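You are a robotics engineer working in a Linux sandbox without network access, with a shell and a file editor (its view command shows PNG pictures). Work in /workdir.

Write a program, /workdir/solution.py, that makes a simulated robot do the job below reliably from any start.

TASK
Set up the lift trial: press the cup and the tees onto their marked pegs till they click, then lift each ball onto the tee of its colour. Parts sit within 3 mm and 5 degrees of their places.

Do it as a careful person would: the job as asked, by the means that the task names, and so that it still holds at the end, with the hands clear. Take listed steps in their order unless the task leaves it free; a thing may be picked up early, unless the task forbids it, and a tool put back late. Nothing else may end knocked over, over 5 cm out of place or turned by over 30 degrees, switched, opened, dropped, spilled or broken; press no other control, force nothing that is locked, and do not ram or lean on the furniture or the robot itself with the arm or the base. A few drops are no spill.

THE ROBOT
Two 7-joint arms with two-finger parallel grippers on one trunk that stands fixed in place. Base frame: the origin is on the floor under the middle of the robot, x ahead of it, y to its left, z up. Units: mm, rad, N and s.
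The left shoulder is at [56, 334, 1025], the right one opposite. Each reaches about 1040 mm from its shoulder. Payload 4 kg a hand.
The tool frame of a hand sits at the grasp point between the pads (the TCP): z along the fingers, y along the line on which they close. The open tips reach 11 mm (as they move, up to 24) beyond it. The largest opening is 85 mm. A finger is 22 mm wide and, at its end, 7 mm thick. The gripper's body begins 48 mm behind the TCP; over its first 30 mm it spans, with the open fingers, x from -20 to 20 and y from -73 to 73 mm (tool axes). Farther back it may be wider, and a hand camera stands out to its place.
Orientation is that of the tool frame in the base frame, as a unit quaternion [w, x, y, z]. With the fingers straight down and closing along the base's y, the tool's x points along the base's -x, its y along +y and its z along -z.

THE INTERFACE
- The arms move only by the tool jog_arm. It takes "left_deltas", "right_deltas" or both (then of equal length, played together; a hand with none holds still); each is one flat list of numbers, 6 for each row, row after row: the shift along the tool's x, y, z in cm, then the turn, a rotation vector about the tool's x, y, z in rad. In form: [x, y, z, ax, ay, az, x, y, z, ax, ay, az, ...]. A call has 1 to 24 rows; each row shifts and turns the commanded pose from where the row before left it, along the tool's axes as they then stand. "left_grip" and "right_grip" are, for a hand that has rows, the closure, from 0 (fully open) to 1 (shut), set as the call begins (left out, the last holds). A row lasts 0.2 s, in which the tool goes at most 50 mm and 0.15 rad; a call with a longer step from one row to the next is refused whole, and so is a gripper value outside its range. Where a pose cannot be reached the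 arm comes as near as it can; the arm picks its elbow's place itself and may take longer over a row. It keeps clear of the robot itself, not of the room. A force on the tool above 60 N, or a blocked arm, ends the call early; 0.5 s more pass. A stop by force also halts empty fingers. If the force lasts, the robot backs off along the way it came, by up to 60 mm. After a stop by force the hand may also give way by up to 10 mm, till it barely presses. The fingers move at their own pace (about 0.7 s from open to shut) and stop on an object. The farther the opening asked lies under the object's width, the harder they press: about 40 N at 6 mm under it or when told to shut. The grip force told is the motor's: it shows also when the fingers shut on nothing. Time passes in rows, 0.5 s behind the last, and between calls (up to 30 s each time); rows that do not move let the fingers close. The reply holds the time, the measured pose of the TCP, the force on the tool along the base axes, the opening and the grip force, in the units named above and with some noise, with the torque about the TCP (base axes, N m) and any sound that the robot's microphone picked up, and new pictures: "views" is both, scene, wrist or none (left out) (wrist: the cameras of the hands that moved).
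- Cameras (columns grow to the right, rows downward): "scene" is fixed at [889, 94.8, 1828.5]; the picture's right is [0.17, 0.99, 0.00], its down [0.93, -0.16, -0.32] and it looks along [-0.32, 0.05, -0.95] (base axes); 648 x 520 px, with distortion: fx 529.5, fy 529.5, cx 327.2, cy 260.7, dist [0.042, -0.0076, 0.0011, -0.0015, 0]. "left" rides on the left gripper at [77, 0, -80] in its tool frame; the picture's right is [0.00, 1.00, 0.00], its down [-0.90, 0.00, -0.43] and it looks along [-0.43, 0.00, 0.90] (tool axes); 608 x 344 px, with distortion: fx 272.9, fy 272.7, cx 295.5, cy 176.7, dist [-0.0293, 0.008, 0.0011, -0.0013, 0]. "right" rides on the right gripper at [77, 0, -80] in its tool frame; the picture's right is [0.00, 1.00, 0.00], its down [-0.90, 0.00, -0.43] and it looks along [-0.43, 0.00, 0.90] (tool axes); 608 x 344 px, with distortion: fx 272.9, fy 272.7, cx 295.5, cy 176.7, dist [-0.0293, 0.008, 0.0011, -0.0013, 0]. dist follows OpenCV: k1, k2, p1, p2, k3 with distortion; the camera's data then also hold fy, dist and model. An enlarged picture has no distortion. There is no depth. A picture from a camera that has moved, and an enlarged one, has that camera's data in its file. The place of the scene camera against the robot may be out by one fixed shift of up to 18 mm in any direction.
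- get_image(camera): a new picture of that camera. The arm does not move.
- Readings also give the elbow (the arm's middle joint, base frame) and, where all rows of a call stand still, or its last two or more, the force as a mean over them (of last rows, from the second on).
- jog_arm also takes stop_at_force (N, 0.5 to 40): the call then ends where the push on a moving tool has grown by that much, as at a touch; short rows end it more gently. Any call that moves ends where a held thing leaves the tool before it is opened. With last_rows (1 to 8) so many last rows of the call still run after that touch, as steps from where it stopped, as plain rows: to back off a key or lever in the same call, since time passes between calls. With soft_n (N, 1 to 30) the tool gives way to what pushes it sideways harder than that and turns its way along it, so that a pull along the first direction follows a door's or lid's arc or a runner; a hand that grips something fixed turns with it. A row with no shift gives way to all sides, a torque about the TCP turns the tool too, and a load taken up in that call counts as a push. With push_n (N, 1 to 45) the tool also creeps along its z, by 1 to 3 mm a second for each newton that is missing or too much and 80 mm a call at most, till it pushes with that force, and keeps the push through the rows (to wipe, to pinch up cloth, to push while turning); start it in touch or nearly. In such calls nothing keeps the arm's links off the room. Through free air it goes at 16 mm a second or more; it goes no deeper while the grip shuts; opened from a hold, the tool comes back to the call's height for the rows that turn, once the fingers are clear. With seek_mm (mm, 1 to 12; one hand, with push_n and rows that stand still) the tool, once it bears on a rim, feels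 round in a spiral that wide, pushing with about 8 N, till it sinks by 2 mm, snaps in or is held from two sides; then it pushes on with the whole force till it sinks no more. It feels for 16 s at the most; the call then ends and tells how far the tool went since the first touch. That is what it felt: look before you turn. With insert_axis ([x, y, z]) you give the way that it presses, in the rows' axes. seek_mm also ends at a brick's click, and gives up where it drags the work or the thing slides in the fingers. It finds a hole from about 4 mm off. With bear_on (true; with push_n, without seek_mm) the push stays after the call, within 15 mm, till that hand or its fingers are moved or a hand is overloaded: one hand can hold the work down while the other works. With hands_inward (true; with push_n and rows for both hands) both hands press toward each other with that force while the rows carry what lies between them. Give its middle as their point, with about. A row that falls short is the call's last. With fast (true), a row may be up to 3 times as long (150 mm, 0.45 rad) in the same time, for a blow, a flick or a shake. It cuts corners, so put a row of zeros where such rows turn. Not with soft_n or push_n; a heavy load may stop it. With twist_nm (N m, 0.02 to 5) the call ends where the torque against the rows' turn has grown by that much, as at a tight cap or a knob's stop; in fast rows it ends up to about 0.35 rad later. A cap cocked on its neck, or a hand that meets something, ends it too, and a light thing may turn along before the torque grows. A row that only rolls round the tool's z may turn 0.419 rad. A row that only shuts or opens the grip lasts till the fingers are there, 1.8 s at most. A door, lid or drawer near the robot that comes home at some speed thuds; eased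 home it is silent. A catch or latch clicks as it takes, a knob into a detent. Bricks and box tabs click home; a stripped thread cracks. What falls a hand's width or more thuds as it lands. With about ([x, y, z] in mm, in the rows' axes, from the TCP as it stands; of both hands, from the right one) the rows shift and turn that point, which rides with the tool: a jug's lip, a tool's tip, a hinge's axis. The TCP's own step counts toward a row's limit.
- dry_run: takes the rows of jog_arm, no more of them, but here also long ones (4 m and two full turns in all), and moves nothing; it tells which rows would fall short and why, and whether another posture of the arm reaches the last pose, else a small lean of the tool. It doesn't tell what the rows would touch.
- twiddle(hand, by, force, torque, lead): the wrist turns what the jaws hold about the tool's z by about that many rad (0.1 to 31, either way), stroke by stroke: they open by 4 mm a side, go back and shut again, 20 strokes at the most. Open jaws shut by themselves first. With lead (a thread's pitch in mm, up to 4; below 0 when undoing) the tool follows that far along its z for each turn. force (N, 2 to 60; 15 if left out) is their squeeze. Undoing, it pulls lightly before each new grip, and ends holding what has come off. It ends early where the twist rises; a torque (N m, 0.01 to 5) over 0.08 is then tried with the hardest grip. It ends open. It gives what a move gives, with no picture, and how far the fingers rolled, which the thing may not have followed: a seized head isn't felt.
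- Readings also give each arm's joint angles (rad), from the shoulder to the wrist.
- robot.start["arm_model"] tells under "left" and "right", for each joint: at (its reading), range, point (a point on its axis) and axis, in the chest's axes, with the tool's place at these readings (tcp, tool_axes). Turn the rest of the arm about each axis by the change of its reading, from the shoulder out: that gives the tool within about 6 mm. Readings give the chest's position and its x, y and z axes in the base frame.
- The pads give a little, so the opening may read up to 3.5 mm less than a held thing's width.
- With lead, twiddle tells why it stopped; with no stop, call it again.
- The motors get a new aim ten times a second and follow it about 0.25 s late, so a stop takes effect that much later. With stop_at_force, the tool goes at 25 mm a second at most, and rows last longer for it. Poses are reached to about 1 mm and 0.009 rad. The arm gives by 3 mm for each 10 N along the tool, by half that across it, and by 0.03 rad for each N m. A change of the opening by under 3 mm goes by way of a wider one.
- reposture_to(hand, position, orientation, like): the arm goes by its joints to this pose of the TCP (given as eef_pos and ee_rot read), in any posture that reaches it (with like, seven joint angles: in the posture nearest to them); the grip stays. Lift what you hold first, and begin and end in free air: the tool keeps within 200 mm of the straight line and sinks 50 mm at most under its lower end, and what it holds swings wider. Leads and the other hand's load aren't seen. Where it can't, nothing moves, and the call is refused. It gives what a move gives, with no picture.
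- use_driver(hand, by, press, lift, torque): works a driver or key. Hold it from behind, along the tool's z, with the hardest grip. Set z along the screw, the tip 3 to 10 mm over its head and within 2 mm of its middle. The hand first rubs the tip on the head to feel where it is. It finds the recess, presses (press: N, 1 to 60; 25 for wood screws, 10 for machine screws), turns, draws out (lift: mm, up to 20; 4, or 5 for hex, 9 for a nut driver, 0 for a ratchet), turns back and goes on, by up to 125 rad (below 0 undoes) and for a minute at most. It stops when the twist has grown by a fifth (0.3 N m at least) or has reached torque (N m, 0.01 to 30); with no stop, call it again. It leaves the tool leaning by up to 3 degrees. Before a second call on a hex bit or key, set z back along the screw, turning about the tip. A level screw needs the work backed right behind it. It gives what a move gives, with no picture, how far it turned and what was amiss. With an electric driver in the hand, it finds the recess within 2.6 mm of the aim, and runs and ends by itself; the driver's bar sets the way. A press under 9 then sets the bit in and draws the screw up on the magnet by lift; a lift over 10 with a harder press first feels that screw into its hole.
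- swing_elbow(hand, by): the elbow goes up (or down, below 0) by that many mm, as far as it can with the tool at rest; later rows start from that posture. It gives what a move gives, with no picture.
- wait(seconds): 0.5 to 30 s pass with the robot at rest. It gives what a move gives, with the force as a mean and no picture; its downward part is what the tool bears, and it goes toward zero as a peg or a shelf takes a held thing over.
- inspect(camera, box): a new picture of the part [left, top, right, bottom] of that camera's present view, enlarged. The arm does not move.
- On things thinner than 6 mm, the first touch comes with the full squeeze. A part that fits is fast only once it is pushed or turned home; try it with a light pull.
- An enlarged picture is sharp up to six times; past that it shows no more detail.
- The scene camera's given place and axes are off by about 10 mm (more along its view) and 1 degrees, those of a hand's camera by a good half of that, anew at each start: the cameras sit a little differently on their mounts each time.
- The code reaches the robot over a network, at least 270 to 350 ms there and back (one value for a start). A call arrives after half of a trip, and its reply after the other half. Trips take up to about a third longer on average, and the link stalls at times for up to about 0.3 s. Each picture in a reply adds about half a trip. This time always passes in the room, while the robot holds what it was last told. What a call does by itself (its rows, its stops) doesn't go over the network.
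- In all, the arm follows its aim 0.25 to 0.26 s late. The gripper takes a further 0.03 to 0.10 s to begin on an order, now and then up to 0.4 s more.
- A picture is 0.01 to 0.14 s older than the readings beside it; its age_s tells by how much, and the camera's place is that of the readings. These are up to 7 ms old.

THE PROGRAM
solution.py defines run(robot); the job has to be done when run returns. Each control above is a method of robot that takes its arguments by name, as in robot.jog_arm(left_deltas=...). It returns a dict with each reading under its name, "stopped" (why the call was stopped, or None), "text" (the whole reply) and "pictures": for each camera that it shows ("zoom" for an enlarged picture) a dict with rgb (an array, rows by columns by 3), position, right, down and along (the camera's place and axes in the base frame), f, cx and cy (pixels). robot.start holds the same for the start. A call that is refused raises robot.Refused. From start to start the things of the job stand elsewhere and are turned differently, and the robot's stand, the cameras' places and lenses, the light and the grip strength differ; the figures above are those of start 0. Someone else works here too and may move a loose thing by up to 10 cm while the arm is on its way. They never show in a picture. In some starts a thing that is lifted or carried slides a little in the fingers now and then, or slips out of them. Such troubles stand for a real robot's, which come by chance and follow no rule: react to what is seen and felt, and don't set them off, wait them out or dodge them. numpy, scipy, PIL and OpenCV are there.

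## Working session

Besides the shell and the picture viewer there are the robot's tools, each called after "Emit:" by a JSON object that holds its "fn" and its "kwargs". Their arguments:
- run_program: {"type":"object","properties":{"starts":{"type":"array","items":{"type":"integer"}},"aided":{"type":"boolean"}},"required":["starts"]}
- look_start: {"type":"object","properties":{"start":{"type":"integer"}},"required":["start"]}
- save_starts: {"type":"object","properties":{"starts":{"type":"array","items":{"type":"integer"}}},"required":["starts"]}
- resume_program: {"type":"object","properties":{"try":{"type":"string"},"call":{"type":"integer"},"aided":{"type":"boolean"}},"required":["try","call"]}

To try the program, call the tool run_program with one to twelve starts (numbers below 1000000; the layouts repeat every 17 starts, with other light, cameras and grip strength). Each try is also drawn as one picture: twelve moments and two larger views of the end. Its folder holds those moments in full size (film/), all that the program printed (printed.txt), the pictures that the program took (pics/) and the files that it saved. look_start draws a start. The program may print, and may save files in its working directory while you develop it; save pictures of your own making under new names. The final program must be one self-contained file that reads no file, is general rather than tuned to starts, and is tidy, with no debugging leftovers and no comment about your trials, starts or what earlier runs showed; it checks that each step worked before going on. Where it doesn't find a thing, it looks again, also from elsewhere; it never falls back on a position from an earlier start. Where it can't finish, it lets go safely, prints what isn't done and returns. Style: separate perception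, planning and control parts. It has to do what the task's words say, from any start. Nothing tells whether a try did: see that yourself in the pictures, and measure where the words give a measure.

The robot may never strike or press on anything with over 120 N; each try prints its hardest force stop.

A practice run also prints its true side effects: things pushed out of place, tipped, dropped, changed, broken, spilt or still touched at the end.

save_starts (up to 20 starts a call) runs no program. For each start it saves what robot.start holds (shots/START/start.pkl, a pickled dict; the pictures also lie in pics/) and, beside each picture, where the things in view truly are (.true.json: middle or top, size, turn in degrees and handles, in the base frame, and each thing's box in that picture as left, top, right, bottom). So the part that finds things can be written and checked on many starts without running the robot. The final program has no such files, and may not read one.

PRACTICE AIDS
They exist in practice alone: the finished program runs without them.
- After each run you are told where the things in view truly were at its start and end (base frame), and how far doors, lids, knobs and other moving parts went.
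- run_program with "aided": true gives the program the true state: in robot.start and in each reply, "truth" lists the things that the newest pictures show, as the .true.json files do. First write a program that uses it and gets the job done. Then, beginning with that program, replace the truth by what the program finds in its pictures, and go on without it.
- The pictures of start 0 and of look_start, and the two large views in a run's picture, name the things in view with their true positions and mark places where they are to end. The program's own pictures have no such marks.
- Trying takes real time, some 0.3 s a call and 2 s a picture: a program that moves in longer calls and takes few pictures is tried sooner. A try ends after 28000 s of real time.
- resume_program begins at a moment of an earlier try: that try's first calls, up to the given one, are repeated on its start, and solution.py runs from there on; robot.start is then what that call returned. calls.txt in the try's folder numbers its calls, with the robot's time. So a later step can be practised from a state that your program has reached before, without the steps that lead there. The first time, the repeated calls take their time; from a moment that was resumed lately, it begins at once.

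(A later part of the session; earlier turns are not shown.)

```bash
cd /workdir; ls; ls dev; wc -l src/main.py; cat dev/build.sh; sed -n 1,420p src/main.py
```

```text
__pycache__
dev
pics
runs
shots
solution.py
src
start0
tools_list.py
v
audit.py
ba0.py
base.py
build.sh
colstat.py
dims.py
draw.py
ed.py
faults.py
hand.py
mont.py
off0.py
probe.py
py
regress.py
rp.py
showlog.py
slides.py
slidesum.py
st.py
survey.py
t_held.py
t_spots.py
tl.sh
trace.py
1617 src/main.py
#!/bin/bash
cd /workdir; cat src/main.py "$@" > solution.py; python3 -c "import ast;ast.parse(open('solution.py').read())"
"""Sets up the lift trial: clicks the cup and the tees onto their pegs, then puts each ball on its tee.

Lengths are in mm and in the robot's base frame unless said otherwise. A pose of a hand is
[x, y, z, heading, tilt]: the fingers close along a level line and lean by the tilt toward the
heading (both in degrees), and the hand's camera is on the heading's side.
"""
import contextlib
import copy
import itertools
import math
from typing import NamedTuple

import cv2
import numpy as np
from numpy.linalg import norm
from scipy import ndimage
from scipy.spatial.transform import Rotation

# ======================================================================================
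# The kit
# ======================================================================================

UP = np.array([0.0, 0.0, 1.0])
TEE_HEIGHTS = {"red": 35, "yellow": 60, "green": 85, "blue": 110, "purple": 135}
PEG_PLACES = {"red": 0, "yellow": 58, "green": 116, "blue": 174, "purple": 232, "black": 300}
PEG_HEIGHT = 11.7
DISC_RADIUS = 19
FOOT_HEIGHT = 12
SEAT_DEPTH = 3.3  # how far a ball sinks into a tee's ring


def unit(vector):
    return vector / norm(vector)


def circle(axis, count=48):
    """Points on the unit circle round an axis."""
    side = unit(np.cross(axis, UP if abs(axis[2]) < 0.9 else (1.0, 0.0, 0.0)))
    angles = np.linspace(0, 2 * math.pi, count, endpoint=False)[:, None]
    return np.cos(angles) * side + np.sin(angles) * np.cross(axis, side)


def level_direction(heading):
    return np.array([math.cos(math.radians(heading)), math.sin(math.radians(heading)), 0.0])


def heading_of(vector):
    return math.degrees(math.atan2(vector[1], vector[0]))


class Body:
    """A rigid thing with an origin and an axis. The origin is None while its place is not known."""

    def __init__(self, name, colour):
        self.name, self.colour = name, colour
        self.origin, self.axis = None, UP
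        self.placed = False  # whether it sits where the job wants it
        self.hint = None  # where to look first when it is lost

    def at(self, origin, axis=UP):
        twin = copy.copy(self)
        twin.origin, twin.axis = origin, axis
        return twin

    def moved(self, turn, shift):
        return self.at(turn @ self.origin + shift, turn @ self.axis)

    def lowered(self, drop, up=UP):
        return self.at(self.origin - drop * up, self.axis)

    def squared(self):
        """A copy of a thing that is given in tool axes, centred and lined up between the pads."""
        return self.at(self.origin * (1, 0, 1), unit(self.axis * (1, 0, 1)))

    def take_place_of(self, twin):
        self.origin, self.axis = twin.origin, twin.axis

    def lose(self):
        self.hint, self.origin, self.placed = self.middle, None, False

    @property
    def lost(self):
        return self.origin is None

    @property
    def upright(self):
        return self.axis[2] > 0.97

    @property
    def on_end(self):
        """Whether it stands, either way up."""
        return abs(self.axis[2]) > 0.97


class Stack(Body):
    """Cylinders (radius, from, to) along the axis; the origin is the middle of the underside."""

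    def __init__(self, name, colour, cylinders, grips=()):
        super().__init__(name, colour)
        self.cylinders = cylinders
        self.grips = grips  # level along the axis and width of the places to hold it by, from the top down
        self.height = cylinders[-1][2]
        self.width = 2 * cylinders[-1][0]
        self.radius = max(radius for radius, _, _ in cylinders)

    def flipped(self):
        return self.at(self.origin + self.height * self.axis, -self.axis)

    @property
    def middle(self):
        return self.origin + self.axis * self.height / 2

    @property
    def foot(self):
        """The point of its support that it rests on."""
        return self.origin if self.upright else np.array([*self.middle[:2], self.surface()[:, 2].min()])

    def solids(self, _eye):
        ring = circle(self.axis)
        return [np.vstack([self.origin + radius * ring + self.axis * end for end in ends])
                for radius, *ends in self.cylinders]

    def surface(self):
        ring = circle(self.axis, 20)
        return np.vstack([self.origin + radius * ring + self.axis * level
                          for radius, low, high in self.cylinders
                          for level in np.linspace(low, high, 2 + int((high - low) / 10))])

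    def distance(self, points):
        along = (points - self.origin) @ self.axis
        off = norm(points - self.origin - along[:, None] * self.axis, axis=1)
        return np.min([np.hypot(np.maximum(off - radius, 0), along - np.clip(along, low, high))
                       for radius, low, high in self.cylinders], axis=0)


class Ball(Body):
    """A ball; the origin is its middle."""

    radius = 20.0
    width = height = 2 * radius
    grips = ((0, width),)

    @property
    def middle(self):
        return self.origin

    @property
    def foot(self):
        return self.origin - self.radius * UP

    def solids(self, eye):
        sight = self.origin - eye
        share = min(self.radius ** 2 / (sight @ sight), 1.0)
        return [self.origin - share * sight + self.radius * math.sqrt(1 - share) * circle(unit(sight))]

    def surface(self):
        ring = circle(UP, 20)
        return np.vstack([self.origin + self.radius * (math.cos(angle) * ring + math.sin(angle) * UP)
                          for angle in np.linspace(-math.pi / 2, math.pi / 2, 11)])

    def distance(self, points):
        return norm(points - self.origin, axis=1) - self.radius


class Plate(Body):
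    """A flat block on the table; the origin lies on its top and the axis runs along it."""

    def __init__(self, name, colour, along, across, thickness):
        super().__init__(name, colour)
        self.along, self.across, self.thickness = along, across, thickness

    def point(self, along, across=0.0, up=0.0):
        return self.origin + along * self.axis + across * np.cross(UP, self.axis) + up * UP

    @property
    def middle(self):
        return self.point(np.mean(self.along))

    def coordinates(self, point):
        return np.array([self.axis, np.cross(UP, self.axis)]) @ (point - self.origin)

    def lies_under(self, point):
        along, across = self.coordinates(point)
        return self.along[0] < along < self.along[1] and self.across[0] < across < self.across[1]

    def in_front(self, point, margin):
        """The place nearest to a point that is alongside the plate, on the robot's side, by a margin or more."""
        along, across = self.coordinates(point)
        low, high = np.add(self.across, (-margin, margin))
        across = min(across, low) if self.coordinates(np.zeros(3))[1] < 0 else max(across, high)
        return self.point(np.clip(along, *np.add(self.along, (-margin, margin))), across)

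    def solids(self, _eye):
        corners = itertools.product(self.along, self.across, (-self.thickness, 0))
        return [np.array([self.point(*corner) for corner in corners])]

    def surface(self):
        steps = [np.linspace(low, high, (high - low) // 8) for low, high in (self.along, self.across)]
        return self.point(*(grid.reshape(-1, 1) for grid in np.meshgrid(*steps)))


class Board(Plate):
    """The trial board; the origin is the foot of the red peg."""

    def __init__(self):
        super().__init__("board", "black", (-35, 335), (-44, 37), 11.3)

    def lose(self):
        self.hint = self.middle

    @property
    def lost(self):
        return self.origin is None or self.hint is not None

    def peg(self, colour):
        return self.point(PEG_PLACES[colour])

    def surface(self):
        pegs = [self.peg(colour) + PEG_HEIGHT * UP + 6 * circle(UP, 8) for colour in PEG_PLACES]
        return np.vstack([super().surface(), *pegs])


def make_tee(colour):
    top = TEE_HEIGHTS[colour]
    cylinders = [(16, 0, FOOT_HEIGHT), (10, FOOT_HEIGHT, top - 7), (14, top - 7, top)]
    stem = [(top / 2, 20)] if top > 50 else []
    return Stack(f"{colour} tee", colour, cylinders, [(top - 3.5, 28), *stem, (FOOT_HEIGHT / 2, 32)])


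def make_cup():
    return Stack("cup", "black", [(20, 0, FOOT_HEIGHT), (28, FOOT_HEIGHT, 66)], [(53, 56), (25, 56)])


# ======================================================================================
# Perception: pictures, the outlines of the kit in them, and what is known of the table
# ======================================================================================

# Middle of the hue, half its range (degrees) and least saturation, with the table taken as white.
HUES = {"red": (358, 14, 0.38), "yellow": (55, 16.5, 0.42), "green": (125, 38, 0.22),
        "blue": (224, 19, 0.32), "purple": (275, 27, 0.25)}
GAMMA = 2.2
BENCH = ((400, 1000), (-650, 650))  # x and y of the part of the room that the hands can serve
USUAL_TABLE_HEIGHT = 730.0  # where the search for the board begins; its height is then measured

# How far a fit is expected to shift (x, y, z) and turn (about x, y, z, in rad) what it fits.
SLIDING = (20, 20, 0, 0, 0, 0.1)
LEVEL = (30, 30, 30, 0, 0, 0.1)
STANDING = (20, 20, 0.3, 0, 0, 0)
LYING = (20, 20, 4, 0.1, 0.1, 0.4)
ROLLING = (20, 20, 10, 0, 0, 0)
IN_HAND = (4, 0.5, 2, 0.005, 0.05, 0.005)
MOUNT_SLACK = (6, 6, 12, 0.01, 0.01, 0.01)
MOST_SAG = 20  # how far a load may slide down in the fingers

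# How far from an outline a fit seeks edges, round after round.
NEAR_REACHES = (10, 7, 4, 3, 2)
FAR_REACHES = (24, 18, 14, *NEAR_REACHES)

GOOD_MATCH, FAIR_MATCH, NO_MATCH = 0.8, 0.55, 0.25  # shares of an outline that lie on edges
CLEARLY_BETTER = 0.03  # the least gain in that share for which a less likely fit is preferred
LEAST_POINTS, LEAST_OUTLINE = 14, 45  # how many points and how much length of an outline it takes to judge it
POINT_SPACING = 2  # pixels between the points of an outline


class Camera:
    """What is learnt about one camera: the error of its mount and the colour of the table in it."""

    def __init__(self, name):
        self.name = name
        self.on_hand = name != "scene"
        self.mount = np.zeros(6)  # shift and rotation vector, in the camera's axes
        self.slack = np.array(MOUNT_SLACK) * (1 if self.on_hand else 2)
        self.whites = []

    def nudge(self, change):
        self.mount = self.mount + change

    def learn_white(self, rgb):
        pixels = rgb[::4, ::4].reshape(-1, 3).astype(float)
        high, low = pixels.max(axis=1), pixels.min(axis=1)
        table = (low > 0.64 * high) & (high > 0.7 * np.percentile(high, 97))
        if table.mean() > 0.1 or not self.whites:
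            self.whites.append(np.median(pixels[table] if table.any() else pixels, axis=0))
        return np.median(self.whites, axis=0)


def bounds(pixels, margin=0):
    return (pixels.min(axis=0) - margin).tolist() + (pixels.max(axis=0) + margin).tolist()


def profiles(images, pixels, normals, steps):
    """The values of each image at these steps along the normal of each pixel."""
    probes = (pixels[:, None] + normals[:, None] * steps[:, None]).T[::-1]
    return np.array([ndimage.map_coordinates(image, probes, float, order=1, mode="nearest").T for image in images])


class Patch:
    """The picture of one convex solid: a convex polygon that knows its corners in space."""

    def __init__(self, view, points):
        pixels = view.project(points)
        order = cv2.convexHull(pixels.astype(np.float32), returnPoints=False)[:, 0]
        self.points, self.pixels = points[order], pixels[order]
        sides = np.roll(self.pixels, -1, axis=0) - self.pixels
        self.lengths = np.maximum(norm(sides, axis=1), 1e-9)
        self.normals = sides[:, ::-1] * (1, -1) / self.lengths[:, None]
        self.offsets = (self.normals * self.pixels).sum(axis=1)
        self.box = bounds(pixels)
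        self.range = norm(points.mean(axis=0) - view.eye)
        self.top = points[:, 2].max()

    def overlaps(self, box):
        return self.box[0] < box[2] and box[0] < self.box[2] and self.box[1] < box[3] and box[1] < self.box[3]

    def covers(self, pixels, margin):
        return (pixels @ self.normals.T - self.offsets).max(axis=1) < margin

    def rim(self):
        """Points in space that lie evenly round the patch, and the normals there."""
        ends = np.cumsum(self.lengths)
        marks = np.linspace(0, ends[-1], int(np.clip(ends[-1] / POINT_SPACING, 8, 400)), endpoint=False)
        side = np.searchsorted(ends, marks, side="right")
        to_go = ((ends[side] - marks) / self.lengths[side])[:, None]
        points = to_go * self.points[side] + (1 - to_go) * np.roll(self.points, -1, axis=0)[side]
        return points, self.normals[side]


class View:
    """One picture, with its camera's geometry and the parts of the robot that may be in it."""

    def __init__(self, picture, camera, robot_solids):
        self.camera, self.robot_solids = camera, robot_solids
        self.told_eye = np.array(picture["position"], float)
        told_axes = np.column_stack([picture["right"], picture["down"], picture["along"]])
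        self.told_axes = Rotation.from_matrix(told_axes).as_matrix()
        self.focal = np.array([picture["f"], picture.get("fy", picture["f"])], float)
        self.centre = np.array([picture["cx"], picture["cy"]], float)
        self.distortion = np.array(picture.get("dist", np.zeros(5)), float)
        self.size = np.array(picture["rgb"].shape[1::-1])
        balanced = (picture["rgb"] / camera.learn_white(picture["rgb"])).astype(np.float32)
        hsv = cv2.cvtColor(cv2.GaussianBlur(balanced, (0, 0), 0.6), cv2.COLOR_RGB2HSV)
        self.hue, self.saturation, self.value = cv2.split(hsv)
        self.light = cv2.split(cv2.GaussianBlur(balanced ** GAMMA, (0, 0), 0.6))
        self.layers, self.known_patches = {}, {}

    # Geometry

    @property
    def eye(self):
        return self.told_eye + self.told_axes @ self.camera.mount[:3]

    @property
    def axes(self):
        return self.told_axes @ cv2.Rodrigues(self.camera.mount[3:])[0]

    def depth(self, points):
        return (points - self.eye) @ self.axes[:, 2]

    def project(self, points):
        local = (points - self.eye) @ self.axes
        flat = local[:, :2] / np.maximum(local[:, 2:], 1.0)
        k1, k2, p1, p2, k3 = self.distortion
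        x, y = np.clip(flat, -1.5, 1.5).T
        r2 = x * x + y * y
        skew = np.column_stack([2 * p1 * x * y + p2 * (r2 + 2 * x * x), 2 * p2 * x * y + p1 * (r2 + 2 * y * y)])
        return (flat * (1 + r2 * (k1 + r2 * (k2 + r2 * k3)))[:, None] + skew) * self.focal + self.centre

    def cast(self, pixels, height):
        """Where the rays through these pixels meet the level plane at that height."""
        flat = ((pixels - self.centre) / self.focal).reshape(-1, 1, 2)
        flat = cv2.undistortPoints(flat, np.eye(3), self.distortion)[:, 0]
        rays = np.column_stack([flat, np.ones(len(flat))]) @ self.axes.T
        return self.eye + rays * (height - self.eye[2]) / np.minimum(rays[:, 2:], -0.05)

    def shows(self, pixels, border=3):
        return ((pixels > border) & (pixels < self.size - 1 - border)).all(axis=1)

    def patches(self, body=None):
        """The patches of a body, or of the robot if none is given."""
        key = (self.camera.mount.tobytes(), body and (body.name, body.origin.tobytes(), body.axis.tobytes()))
        if key not in self.known_patches:
            solids = body.solids(self.eye) if body else self.robot_solids
            self.known_patches[key] = [Patch(self, solid) for solid in solids if self.depth(solid).min() > 5]
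        return self.known_patches[key]

    # Colour

    def layer(self, colour):
        """Where the picture has this colour (0 or 1), and how strong the colour is there."""
        if colour not in self.layers:
            if colour == "black":
                dark = self.value < np.clip(0.72 * cv2.dilate(self.value, np.ones((11, 11))), 0.45, 0.7)
                member = dark & ((self.saturation < 0.35) | (self.value < 0.15))
                tone = -np.minimum(self.value, 1.0)
            else:
                middle, spread, least = HUES[colour]
                near = abs((self.hue - middle + 180) % 360 - 180) < spread
                member = near & (self.saturation > least) & (self.value > 0.1)
                tone = near * self.saturation * self.value
            self.layers[colour] = member.astype(np.uint8), tone
        return self.layers[colour]

    def blobs(self, colour, least_width, height, others):
        """The pixels of each blot of a colour on the bench that the known bodies do not explain."""
        mask = self.layer(colour)[0].copy()
        alike = [patch for other in others if other.colour == colour for patch in self.patches(other)]
        for patch in alike + (self.patches() if colour == "black" else []):
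            cv2.fillConvexPoly(mask, np.clip(patch.pixels, -5000, 5000).round().astype(np.int32), 0)
        span = max(3, round(0.4 * least_width * self.focal[0] / max(self.eye[2] - height, 100)))
        mask = cv2.morphologyEx(mask, cv2.MORPH_OPEN, cv2.getStructuringElement(cv2.MORPH_ELLIPSE, (span, span)))
        count, labels, stats, centres = cv2.connectedComponentsWithStats(mask)
        return [np.argwhere(labels == label)[:, ::-1].astype(float) for label in range(1, count)
                if stats[label, cv2.CC_STAT_AREA] > 2 * span ** 2
                and on_bench(self.cast(centres[label], height)[0])]

    def share_of(self, colour, pixels):
        columns, rows = pixels[self.shows(pixels)].round().astype(int).T
        return self.layer(colour)[0][rows, columns].sum() / max(len(rows), 1)

    def contrast(self, body):
```

```bash
cd /workdir; sed -n 420,860p src/main.py
```

```text
    def contrast(self, body):
        """How much more of the body's colour the picture has at its place than round it; None if out of view."""
        points, normals = self.outline(body)
        if not len(points):
            return None
        around = self.project(points) + 14 * normals * self.scale(points)[:, None]
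        return self.share_of(body.colour, self.project(body.surface()[::3])) - self.share_of(body.colour, around)

    def is_bare(self, points):
        pixels = self.project(points)
        columns, rows = pixels.round().astype(int).T
        return self.shows(pixels).all() and ((self.value[rows, columns] > 0.55)
                                             & (self.saturation[rows, columns] < 0.25)).all()

    # Outlines

    def outline(self, body):
        """Points in space that make up the body's outline, with the outward normals in the picture."""
        patches = self.patches(body)
        points, normals = [np.empty((0, 3))], [np.empty((0, 2))]
        for patch in (patch for patch in patches if patch.overlaps((0, 0, *self.size))):
            rim, outward = patch.rim()
            pixels = self.project(rim)
            keep = self.shows(pixels)
            for other in patches:
                if other is not patch:
                    keep &= ~other.covers(pixels, 0.5)
            points.append(rim[keep])
            normals.append(outward[keep])
        return np.vstack(points), np.vstack(normals)

    def hides(self, body, points, pixels, others):
        """Which of the body's points are behind something, or in front of something of its own colour."""
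        hidden = ~self.shows(pixels)
        box, ranges = bounds(pixels, 3), norm(points - self.eye, axis=1)
        for patch in self.patches():
            if patch.overlaps(box):
                hidden |= patch.covers(pixels, 3)
        for other in others:
            for patch in self.patches(other):
                if patch.overlaps(box):
                    in_front = (patch.range < ranges) & (patch.top > points[:, 2] + 1)
                    hidden |= patch.covers(pixels, 2) & (in_front | (other.colour == body.colour))
        return hidden

    def edges(self, body, others, reach):
        """The outline's points that are in view, their normals, and how many pixels farther out the
        picture has an edge of the body's colour (NaN where there is none within reach, in mm)."""
        points, normals = self.outline(body)
        if len(points):
            seen = ~self.hides(body, points, self.project(points), others)
            points, normals = points[seen], normals[seen]
        if not len(points):
            return points, normals, np.empty(0)
        pixels = self.project(points)
        span = max(3.0, reach * self.scale(points).mean())
        steps = np.arange(-span - 2.5, span + 2.75, 0.5)
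        member, tone = profiles(self.layer(body.colour), pixels, normals, steps)
        fall = -ndimage.gaussian_filter1d(tone, 1.5, order=1)[:, 5:-5]
        colour_ends = member[:, 10:] < 0.5
        if body.colour == "black":  # its shadow passes for black too, but is lighter
            colour_ends |= tone[:, :-10] - tone[:, 10:] > 0.12
        fall *= (member[:, :-10] > 0.5) & colour_ends
        offsets = steps[5 + np.argmax(fall / (1 + (steps[5:-5] / span) ** 2), axis=1)]
        offsets += self.to_steepest(pixels + normals * offsets[:, None], normals)
        false = self.hides(body, points, pixels + normals * offsets[:, None], others)
        return points, normals, np.where((fall.max(axis=1) > 0) & ~false, offsets, np.nan)

    def to_steepest(self, pixels, normals):
        """How far it is from pixels near an edge, along the normals, to where the light changes most."""
        steps = np.arange(-3, 3.25, 0.5)
        light = profiles(self.light, pixels, normals, steps)
        contrast = light[..., -3] - light[..., 2]
        slope = np.maximum(ndimage.gaussian_filter1d((light * contrast[..., None]).sum(axis=0), 1, order=1), 1e-9)
        shifts = np.zeros(len(pixels))
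        for _ in range(3):
            weights = slope * np.exp(-0.5 * ((steps - shifts[:, None]) / 1.2) ** 2)
            shifts = weights @ steps / weights.sum(axis=1)
        return shifts

    def scale(self, points):
        """Pixels to a millimetre at these points."""
        return self.focal[0] / self.depth(points)

    def pulls(self, points, normals):
        """How many pixels the points go along their normals for each millimetre along the base's axes."""
        local = (points - self.eye) @ self.axes
        nearing = (normals * local[:, :2]).sum(axis=1) / local[:, 2]
        return self.scale(points)[:, None] * np.column_stack([normals, -nearing]) @ self.axes.T


def on_bench(point):
    return all(low < value < high for value, (low, high) in zip(point, BENCH))


class Group:
    """Bodies that a fit moves as one, about a pivot and within a slack along some axes, with any riders."""

    def __init__(self, bodies, slack, pivot, axes=np.eye(3), riders=()):
        self.bodies, self.slack, self.pivot, self.axes, self.riders = bodies, slack, pivot, axes, riders

    def nudge(self, change):
        turn, pivot = cv2.Rodrigues(self.axes @ change[3:])[0], self.pivot + self.axes @ change[:3]
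        for body in (*self.bodies, *self.riders):
            body.take_place_of(body.moved(turn, pivot - turn @ self.pivot))
        self.pivot = pivot


def loose_group(thing, turning=True):
    """A loose thing with the freedom that it has on what is under it."""
    slack = ROLLING if isinstance(thing, Ball) else LYING if turning and not thing.on_end else STANDING
    return Group([thing], slack, thing.middle)


def wrench(levers, pulls, axes):
    return np.hstack([pulls @ axes, np.cross(levers, pulls) @ axes])


def robust_step(slopes, misses, total, width):
    """The least-squares step that makes up the misses, heeds little those far beyond the width, and keeps
    the total of all steps small."""
    step, weights = np.zeros_like(total), np.ones_like(misses)
    for _ in range(6):
        weighted = slopes.T * weights
        step = np.linalg.solve(weighted @ slopes + np.eye(len(total)), weighted @ misses - total)
        weights = 1 / (1 + ((misses - slopes @ step) / width) ** 2)
    return step


class Finding(NamedTuple):
    """A copy of a thing at a place where pictures show it, and how well they do."""

    sure: bool
    share: float
    twin: Body

    def rank(self):
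        return self.sure, self.share


class World:
    """What is known about the board and the things of the job, and how pictures bring it up to date."""

    def __init__(self):
        self.board = Board()
        self.rest = Plate("ball rest", "wood", (-85, 85), (-54, 54), 14)
        self.discs = [Stack(f"{colour} disc", colour, [(DISC_RADIUS, 0, 0)]) for colour in TEE_HEIGHTS]
        self.tees = {colour: make_tee(colour) for colour in TEE_HEIGHTS}
        self.parts = [make_cup(), *self.tees.values()]
        self.balls = [Ball(f"{colour} ball", colour) for colour in TEE_HEIGHTS]
        self.things = self.balls + self.parts
        self.table = USUAL_TABLE_HEIGHT
        self.overview = None  # the latest scene picture with the arms out of the way
        self.snags = []  # where fingertips have met something unforeseen

    # What is where

    def goal(self, thing):
        """Where the thing's foot belongs."""
        rise = TEE_HEIGHTS[thing.colour] - SEAT_DEPTH if isinstance(thing, Ball) else 0
        return self.board.peg(thing.colour) + rise * UP

    def at_goal(self, thing):
        return thing.at(self.goal(thing) + (thing.radius * UP if isinstance(thing, Ball) else 0))

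    def is_at_goal(self, thing):
        return thing.upright and norm(thing.foot - self.goal(thing)) < 4

    def goal_is_free(self, thing):
        room = self.at_goal(thing)
        return all(room.distance(other.surface()).min() > 1 for other in self.things
                   if other is not thing and not other.lost and not other.placed)

    def floor(self, point):
        return self.board.origin[2] if self.board.lies_under(point) else self.table

    def others(self, body):
        return [other for other in (self.board, *self.discs, *self.things)
                if other.origin is not None and other.name != body.name]

    def obstacles(self, thing):
        """Points on all that a hand has to keep clear of while it handles a thing."""
        bodies = [body for body in self.others(thing) if body not in self.discs]
        if not self.rest.lost and not self.rest.lies_under(thing.middle):
            bodies.append(self.rest)
        return np.vstack([body.surface() for body in bodies] + self.snags)

    def marks(self):
        """The coloured bodies that move with the board."""
        return self.discs + [thing for thing in self.things if thing.placed and thing.colour != "black"]

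    def put_board(self, origin, axis):
        self.board.origin, self.board.axis = origin, axis
        self.table = origin[2] - self.board.thickness
        for disc in self.discs:
            disc.origin = self.board.peg(disc.colour)
        for thing in self.things:
            if thing.placed:
                thing.take_place_of(self.at_goal(thing))

    def put_rest(self):
        """Places the ball rest under the balls, if they lie in their two rows."""
        spots = np.array([ball.origin[:2] for ball in self.balls if not ball.lost], np.float32).reshape(-1, 2)
        if len(spots) == len(self.balls):
            middle, sides, turn = cv2.minAreaRect(spots)
            if max(sides) < self.rest.along[1] - self.rest.along[0]:
                self.rest.origin = np.array([*middle, self.table + self.rest.thickness])
                self.rest.axis = level_direction(turn + 90 * (sides[0] < sides[1]))

    def free_spots(self, near, radius):
        """Bare places on the table, the nearest first."""
        steps = np.arange(-400, 401, 25)
        spots = [np.array([near[0] + dx, near[1] + dy, self.table]) for dx in steps for dy in steps]
        pattern = np.vstack([share * radius * circle(UP, 12) for share in (0.3, 0.65, 1)])
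        spots = [spot for spot in spots if on_bench(spot) and self.overview.is_bare(spot + pattern)]
        return sorted(spots, key=lambda spot: norm(spot - near))

    # Fitting outlines to edges

    def match(self, bodies, views, lenience=1.0):
        """The share of the bodies' visible outline that lies on edges; None if too little is in view."""
        shares, length = [], 0
        for body, view in itertools.product(bodies, views):
            points, _, offsets = view.edges(body, self.others(body), 3 * lenience)
            tolerance = lenience * (1 + 0.7 * view.scale(points))
            shares.extend(np.nan_to_num(np.exp(-0.5 * (offsets / tolerance) ** 2)))
            length += (POINT_SPACING / view.scale(points)).sum()
        return np.mean(shares) if len(shares) >= LEAST_POINTS and length >= LEAST_OUTLINE else None

    def fit(self, groups, views, cameras=(), reaches=NEAR_REACHES):
        """Moves the groups, and corrects the mounts of the cameras given, till the outlines lie on the edges."""
        movers = [*groups, *cameras]
        slack = np.concatenate([mover.slack for mover in movers])
        total = np.concatenate([np.zeros(6 * len(groups)), *(camera.mount / camera.slack for camera in cameras)])
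        for reach in reaches:
            slopes, misses = [], []
            for group, view in itertools.product(groups, views):
                for body in group.bodies:
                    points, normals, offsets = view.edges(body, self.others(body), reach)
                    hit = np.isfinite(offsets)
                    pulls = view.pulls(points[hit], normals[hit])
                    slope = np.zeros((hit.sum(), len(movers), 6))
                    slope[:, movers.index(group)] = wrench(points[hit] - group.pivot, pulls, group.axes)
                    if view.camera in cameras:
                        slope[:, movers.index(view.camera)] = -wrench(points[hit] - view.eye, pulls, view.axes)
                    slopes.append(slope.reshape(-1, len(slack)) * slack)
                    misses.append(offsets[hit])
            step = robust_step(np.vstack(slopes), np.concatenate(misses), total, 0.4 * reach)
            total += step
            for mover, change in zip(movers, (step * slack).reshape(-1, 6)):
                mover.nudge(change)

    def settled(self, thing, views, turning=True):
        """A copy of a loose thing, fitted to the pictures; a lying one may be kept from turning."""
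        twin = copy.copy(thing)
        if thing.on_end and not isinstance(thing, Ball):
            level = self.floor(thing.middle) + (0 if thing.upright else thing.height)
            twin = thing.at(np.append(thing.middle[:2], level), np.sign(thing.axis[2]) * UP)
        self.fit([loose_group(twin, turning)], views)
        return twin.at(twin.origin + max(self.table - twin.foot[2], 0) * UP, twin.axis)

    # The board

    def spot_board(self, view):
        """A rough place of the board from a row of coloured blots at the pegs' spacing, or None."""
        spots = []
        for colour in TEE_HEIGHTS:
            height = self.table + self.board.thickness + self.tees[colour].placed * TEE_HEIGHTS[colour] / 2
            spots += [(PEG_PLACES[colour], view.cast(blob.mean(axis=0), height)[0, :2])
                      for blob in view.blobs(colour, 20, height, [])]
        best, best_votes = None, 3.0
        for (place_a, spot_a), (place_b, spot_b) in itertools.combinations(spots, 2):
            if place_a != place_b and abs(norm(spot_b - spot_a) / (place_b - place_a) - 1) < 0.15:
                axis = unit(spot_b - spot_a)
                origin = (spot_a + spot_b - (place_a + place_b) * axis) / 2
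                votes = sum(1 / (1 + (norm(origin + place * axis - spot) / 10) ** 4) for place, spot in spots)
                if votes > best_votes:
                    origin = np.append(origin, self.table + self.board.thickness)
                    best, best_votes = self.board.at(origin, np.append(axis, 0)), votes
        return best

    def fit_board(self, views, slack=SLIDING, cameras=(), groups=(), reaches=NEAR_REACHES):
        board = Group(self.marks(), slack, self.board.middle, riders=[self.board])
        self.fit([board, *groups], views, cameras, reaches)
        self.put_board(self.board.origin, self.board.axis)

    def find_board(self, views, slack=SLIDING, cameras=()):
        """Finds the board anew; tells whether that worked, and leaves the old place if not."""
        before = self.board.origin, self.board.axis
        for board in filter(None, map(self.spot_board, views)):
            self.put_board(board.origin, board.axis)
            self.fit_board(views, slack, cameras, reaches=FAR_REACHES)
            if (self.match(self.marks(), views) or 0) > FAIR_MATCH:
                return True
            for camera in cameras:
                camera.mount = np.zeros(6)
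        if before[0] is not None:
            self.put_board(*before)
        return False

    def check_board(self, views):
        """Finds the board again if the pictures show that it has moved; it is lost if that fails."""
        share = self.match(self.marks(), views, 2)
        if share is None and not self.board.lost:
            return
        if (share or 0) > FAIR_MATCH or self.find_board(views):
            self.board.hint = None
        elif (share or 0) < NO_MATCH:
            self.board.lose()

    def calibrate(self, hand_views, scene_view):
        """Finds the board and the things, and corrects all cameras' mounts by them; tells whether that worked."""
        for camera, views in itertools.groupby(hand_views, lambda view: view.camera):
            if not self.find_board(list(views), LEVEL, [camera]):
                return False
        self.fit_board(hand_views, LEVEL)
        if (self.match(self.discs, hand_views) or 0) < GOOD_MATCH:
            return False
        views, self.overview = [*hand_views, scene_view], scene_view
        board = self.spot_board(scene_view)
        if board:
            scene_view.camera.mount[:3] += scene_view.told_axes.T @ (self.board.middle - board.middle)
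        self.fit_board(views, LEVEL, [scene_view.camera], reaches=FAR_REACHES)
        self.update(views)
        groups = [loose_group(thing) for thing in self.things if not thing.lost]
        self.fit_board(views, LEVEL, [scene_view.camera], groups)
        self.put_rest()
        return True

    # The loose things

    def guesses(self, thing, views, lying):
        """Rough places of a thing: one for each blot of its colour, or several if it may be lying."""
        rise = thing.radius if lying else thing.height / 2
        for view in views:
            for blob in view.blobs(thing.colour, 0.7 * thing.width, self.table + rise, self.others(thing)):
                floor = self.floor(view.cast(blob.mean(axis=0), self.table + rise)[0])
                spots = view.cast(blob[::len(blob) // 300 + 1], floor + rise)
                middle = spots.mean(axis=0)
                if isinstance(thing, Ball):
                    yield thing.at(view.cast(blob.mean(axis=0), floor + rise + 7)[0])
                elif not lying:
                    yield thing.at(middle - rise * UP)
                else:
                    long_way = heading_of(np.linalg.svd(spots - middle, full_matrices=False)[2][0])
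                    squat = thing.height < 3 * thing.radius
                    for turn, slope in itertools.product(range(0, 360, 45 if squat else 180), (0, 0.7)[:1 + squat]):
                        axis = unit(level_direction(long_way + turn) + slope * UP)
                        yield thing.at(middle + 8 * slope * UP - axis * thing.height / 2, axis)

    def likely_guesses(self, thing, views, lying):
        """The thing's last place, then the guesses at which its colour stands out and its outline suits best."""
        rated = {}
        for guess in [*([] if lying else [self.at_goal(thing)]), *self.guesses(thing, views, lying)]:
            if not any(norm(guess.middle - other.middle) < 5 and guess.axis @ other.axis > 0.99 for other in rated):
                contrasts = [contrast for contrast in (view.contrast(guess) for view in views) if contrast is not None]
                rated[guess] = sum(contrasts) / (len(contrasts) + 1)
        likely = sorted((guess for guess in rated if rated[guess] > 0.08), key=rated.get)[-40:]
        likely.sort(key=lambda guess: -rated[guess] - (self.match([guess], views, 4) or 0))
        return likely if thing.lost or thing.on_end == lying else [thing, *likely]

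    def right_way_round(self, thing, views):
        """A fitted thing as it is, or with its ends swapped if that suits the pictures clearly better."""
        if isinstance(thing, Ball):
            return thing
        twin = self.settled(thing.flipped(), views)
        gain = (self.match([twin], views) or 0) - (self.match([thing], views) or 0)
        return twin if gain > CLEARLY_BETTER else thing

    def finding(self, thing, twin, views):
        """Judges a fitted place of a thing. It takes two pictures to be sure of one far from its last place."""
        share = self.match([twin], views) or 0
        near = not thing.lost and norm(twin.middle - thing.middle) < 130
        witnesses = ((self.match([twin], [view]) or 0) > FAIR_MATCH for view in views)
        return Finding(share > FAIR_MATCH and (near or sum(witnesses) > 1), share, twin)

    def best_finding(self, thing, views):
        best = Finding(False, 0, None)
        for lying in (False,) if isinstance(thing, Ball) else (False, True):
            guesses = self.likely_guesses(thing, views, lying)[:10 if lying else 4]
            findings = [self.finding(thing, self.settled(guess, views), views) for guess in guesses]
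            if findings:
                twin = self.right_way_round(max(findings, key=Finding.rank).twin, views)
                best = max(best, self.finding(thing, twin, views), key=Finding.rank)
            if best.sure and best.share > GOOD_MATCH:
                break
        return best

    def search(self, thing, views):
        """Looks for a thing all over the pictures; tells whether it was found. A doubtful place is kept as a hint."""
        sure, share, twin = self.best_finding(thing, views)
        if sure:
            home = self.at_goal(thing)
            thing.placed = (thing.placed or isinstance(thing, Ball)) and norm(twin.middle - home.middle) < 15
            thing.take_place_of(home if thing.placed else twin)
        elif share > FAIR_MATCH:
            thing.hint = twin.middle
        return sure

    def update(self, views, held=None):
        """Checks all that is known against new pictures, and finds again what has moved."""
        self.check_board(views)
        for thing in self.things:
            if self.board.lost or thing is held:
                continue
            if thing.lost:
                self.search(thing, views)
                continue
            share = self.match([thing], views, 2)
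            if share is None or share > FAIR_MATCH or self.search(thing, views):
                continue
            clicked = thing.placed and not isinstance(thing, Ball)
            if share < NO_MATCH and not clicked:
                thing.lose()

    def adopt(self, thing, twin, view):
        """Moves a thing to a fitted place that the picture bears out; False if it speaks against both places."""
        share = self.match([twin], [view])
        if (share or 0) > FAIR_MATCH:
            thing.take_place_of(twin)
        return share is None or (self.match([thing], [view]) or 0) > FAIR_MATCH

    def refine(self, thing, view, turning):
        """Measures a loose thing closely; False if it is not there."""
        twin = self.settled(thing, [view], turning)
        return self.adopt(thing, self.right_way_round(twin, [view]) if turning else twin, view)

    def refine_held(self, thing, view, grasp_point, tool_axes):
        """Measures how a thing sits in the fingers; False if it is not near where it should be."""
        slack = IN_HAND[:3] + (0, 0, 0) if isinstance(thing, Ball) else IN_HAND
        best, best_share = None, -1
        for sag in np.linspace(0, MOST_SAG, 3):
            twin = thing.lowered(sag)
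            self.fit([Group([twin], slack, grasp_point, tool_axes)], [view])
            share = self.match([twin], [view]) or 0
            if share > best_share + CLEARLY_BETTER:
                best, best_share = twin, share
        return self.adopt(thing, best, view)


# ======================================================================================
```

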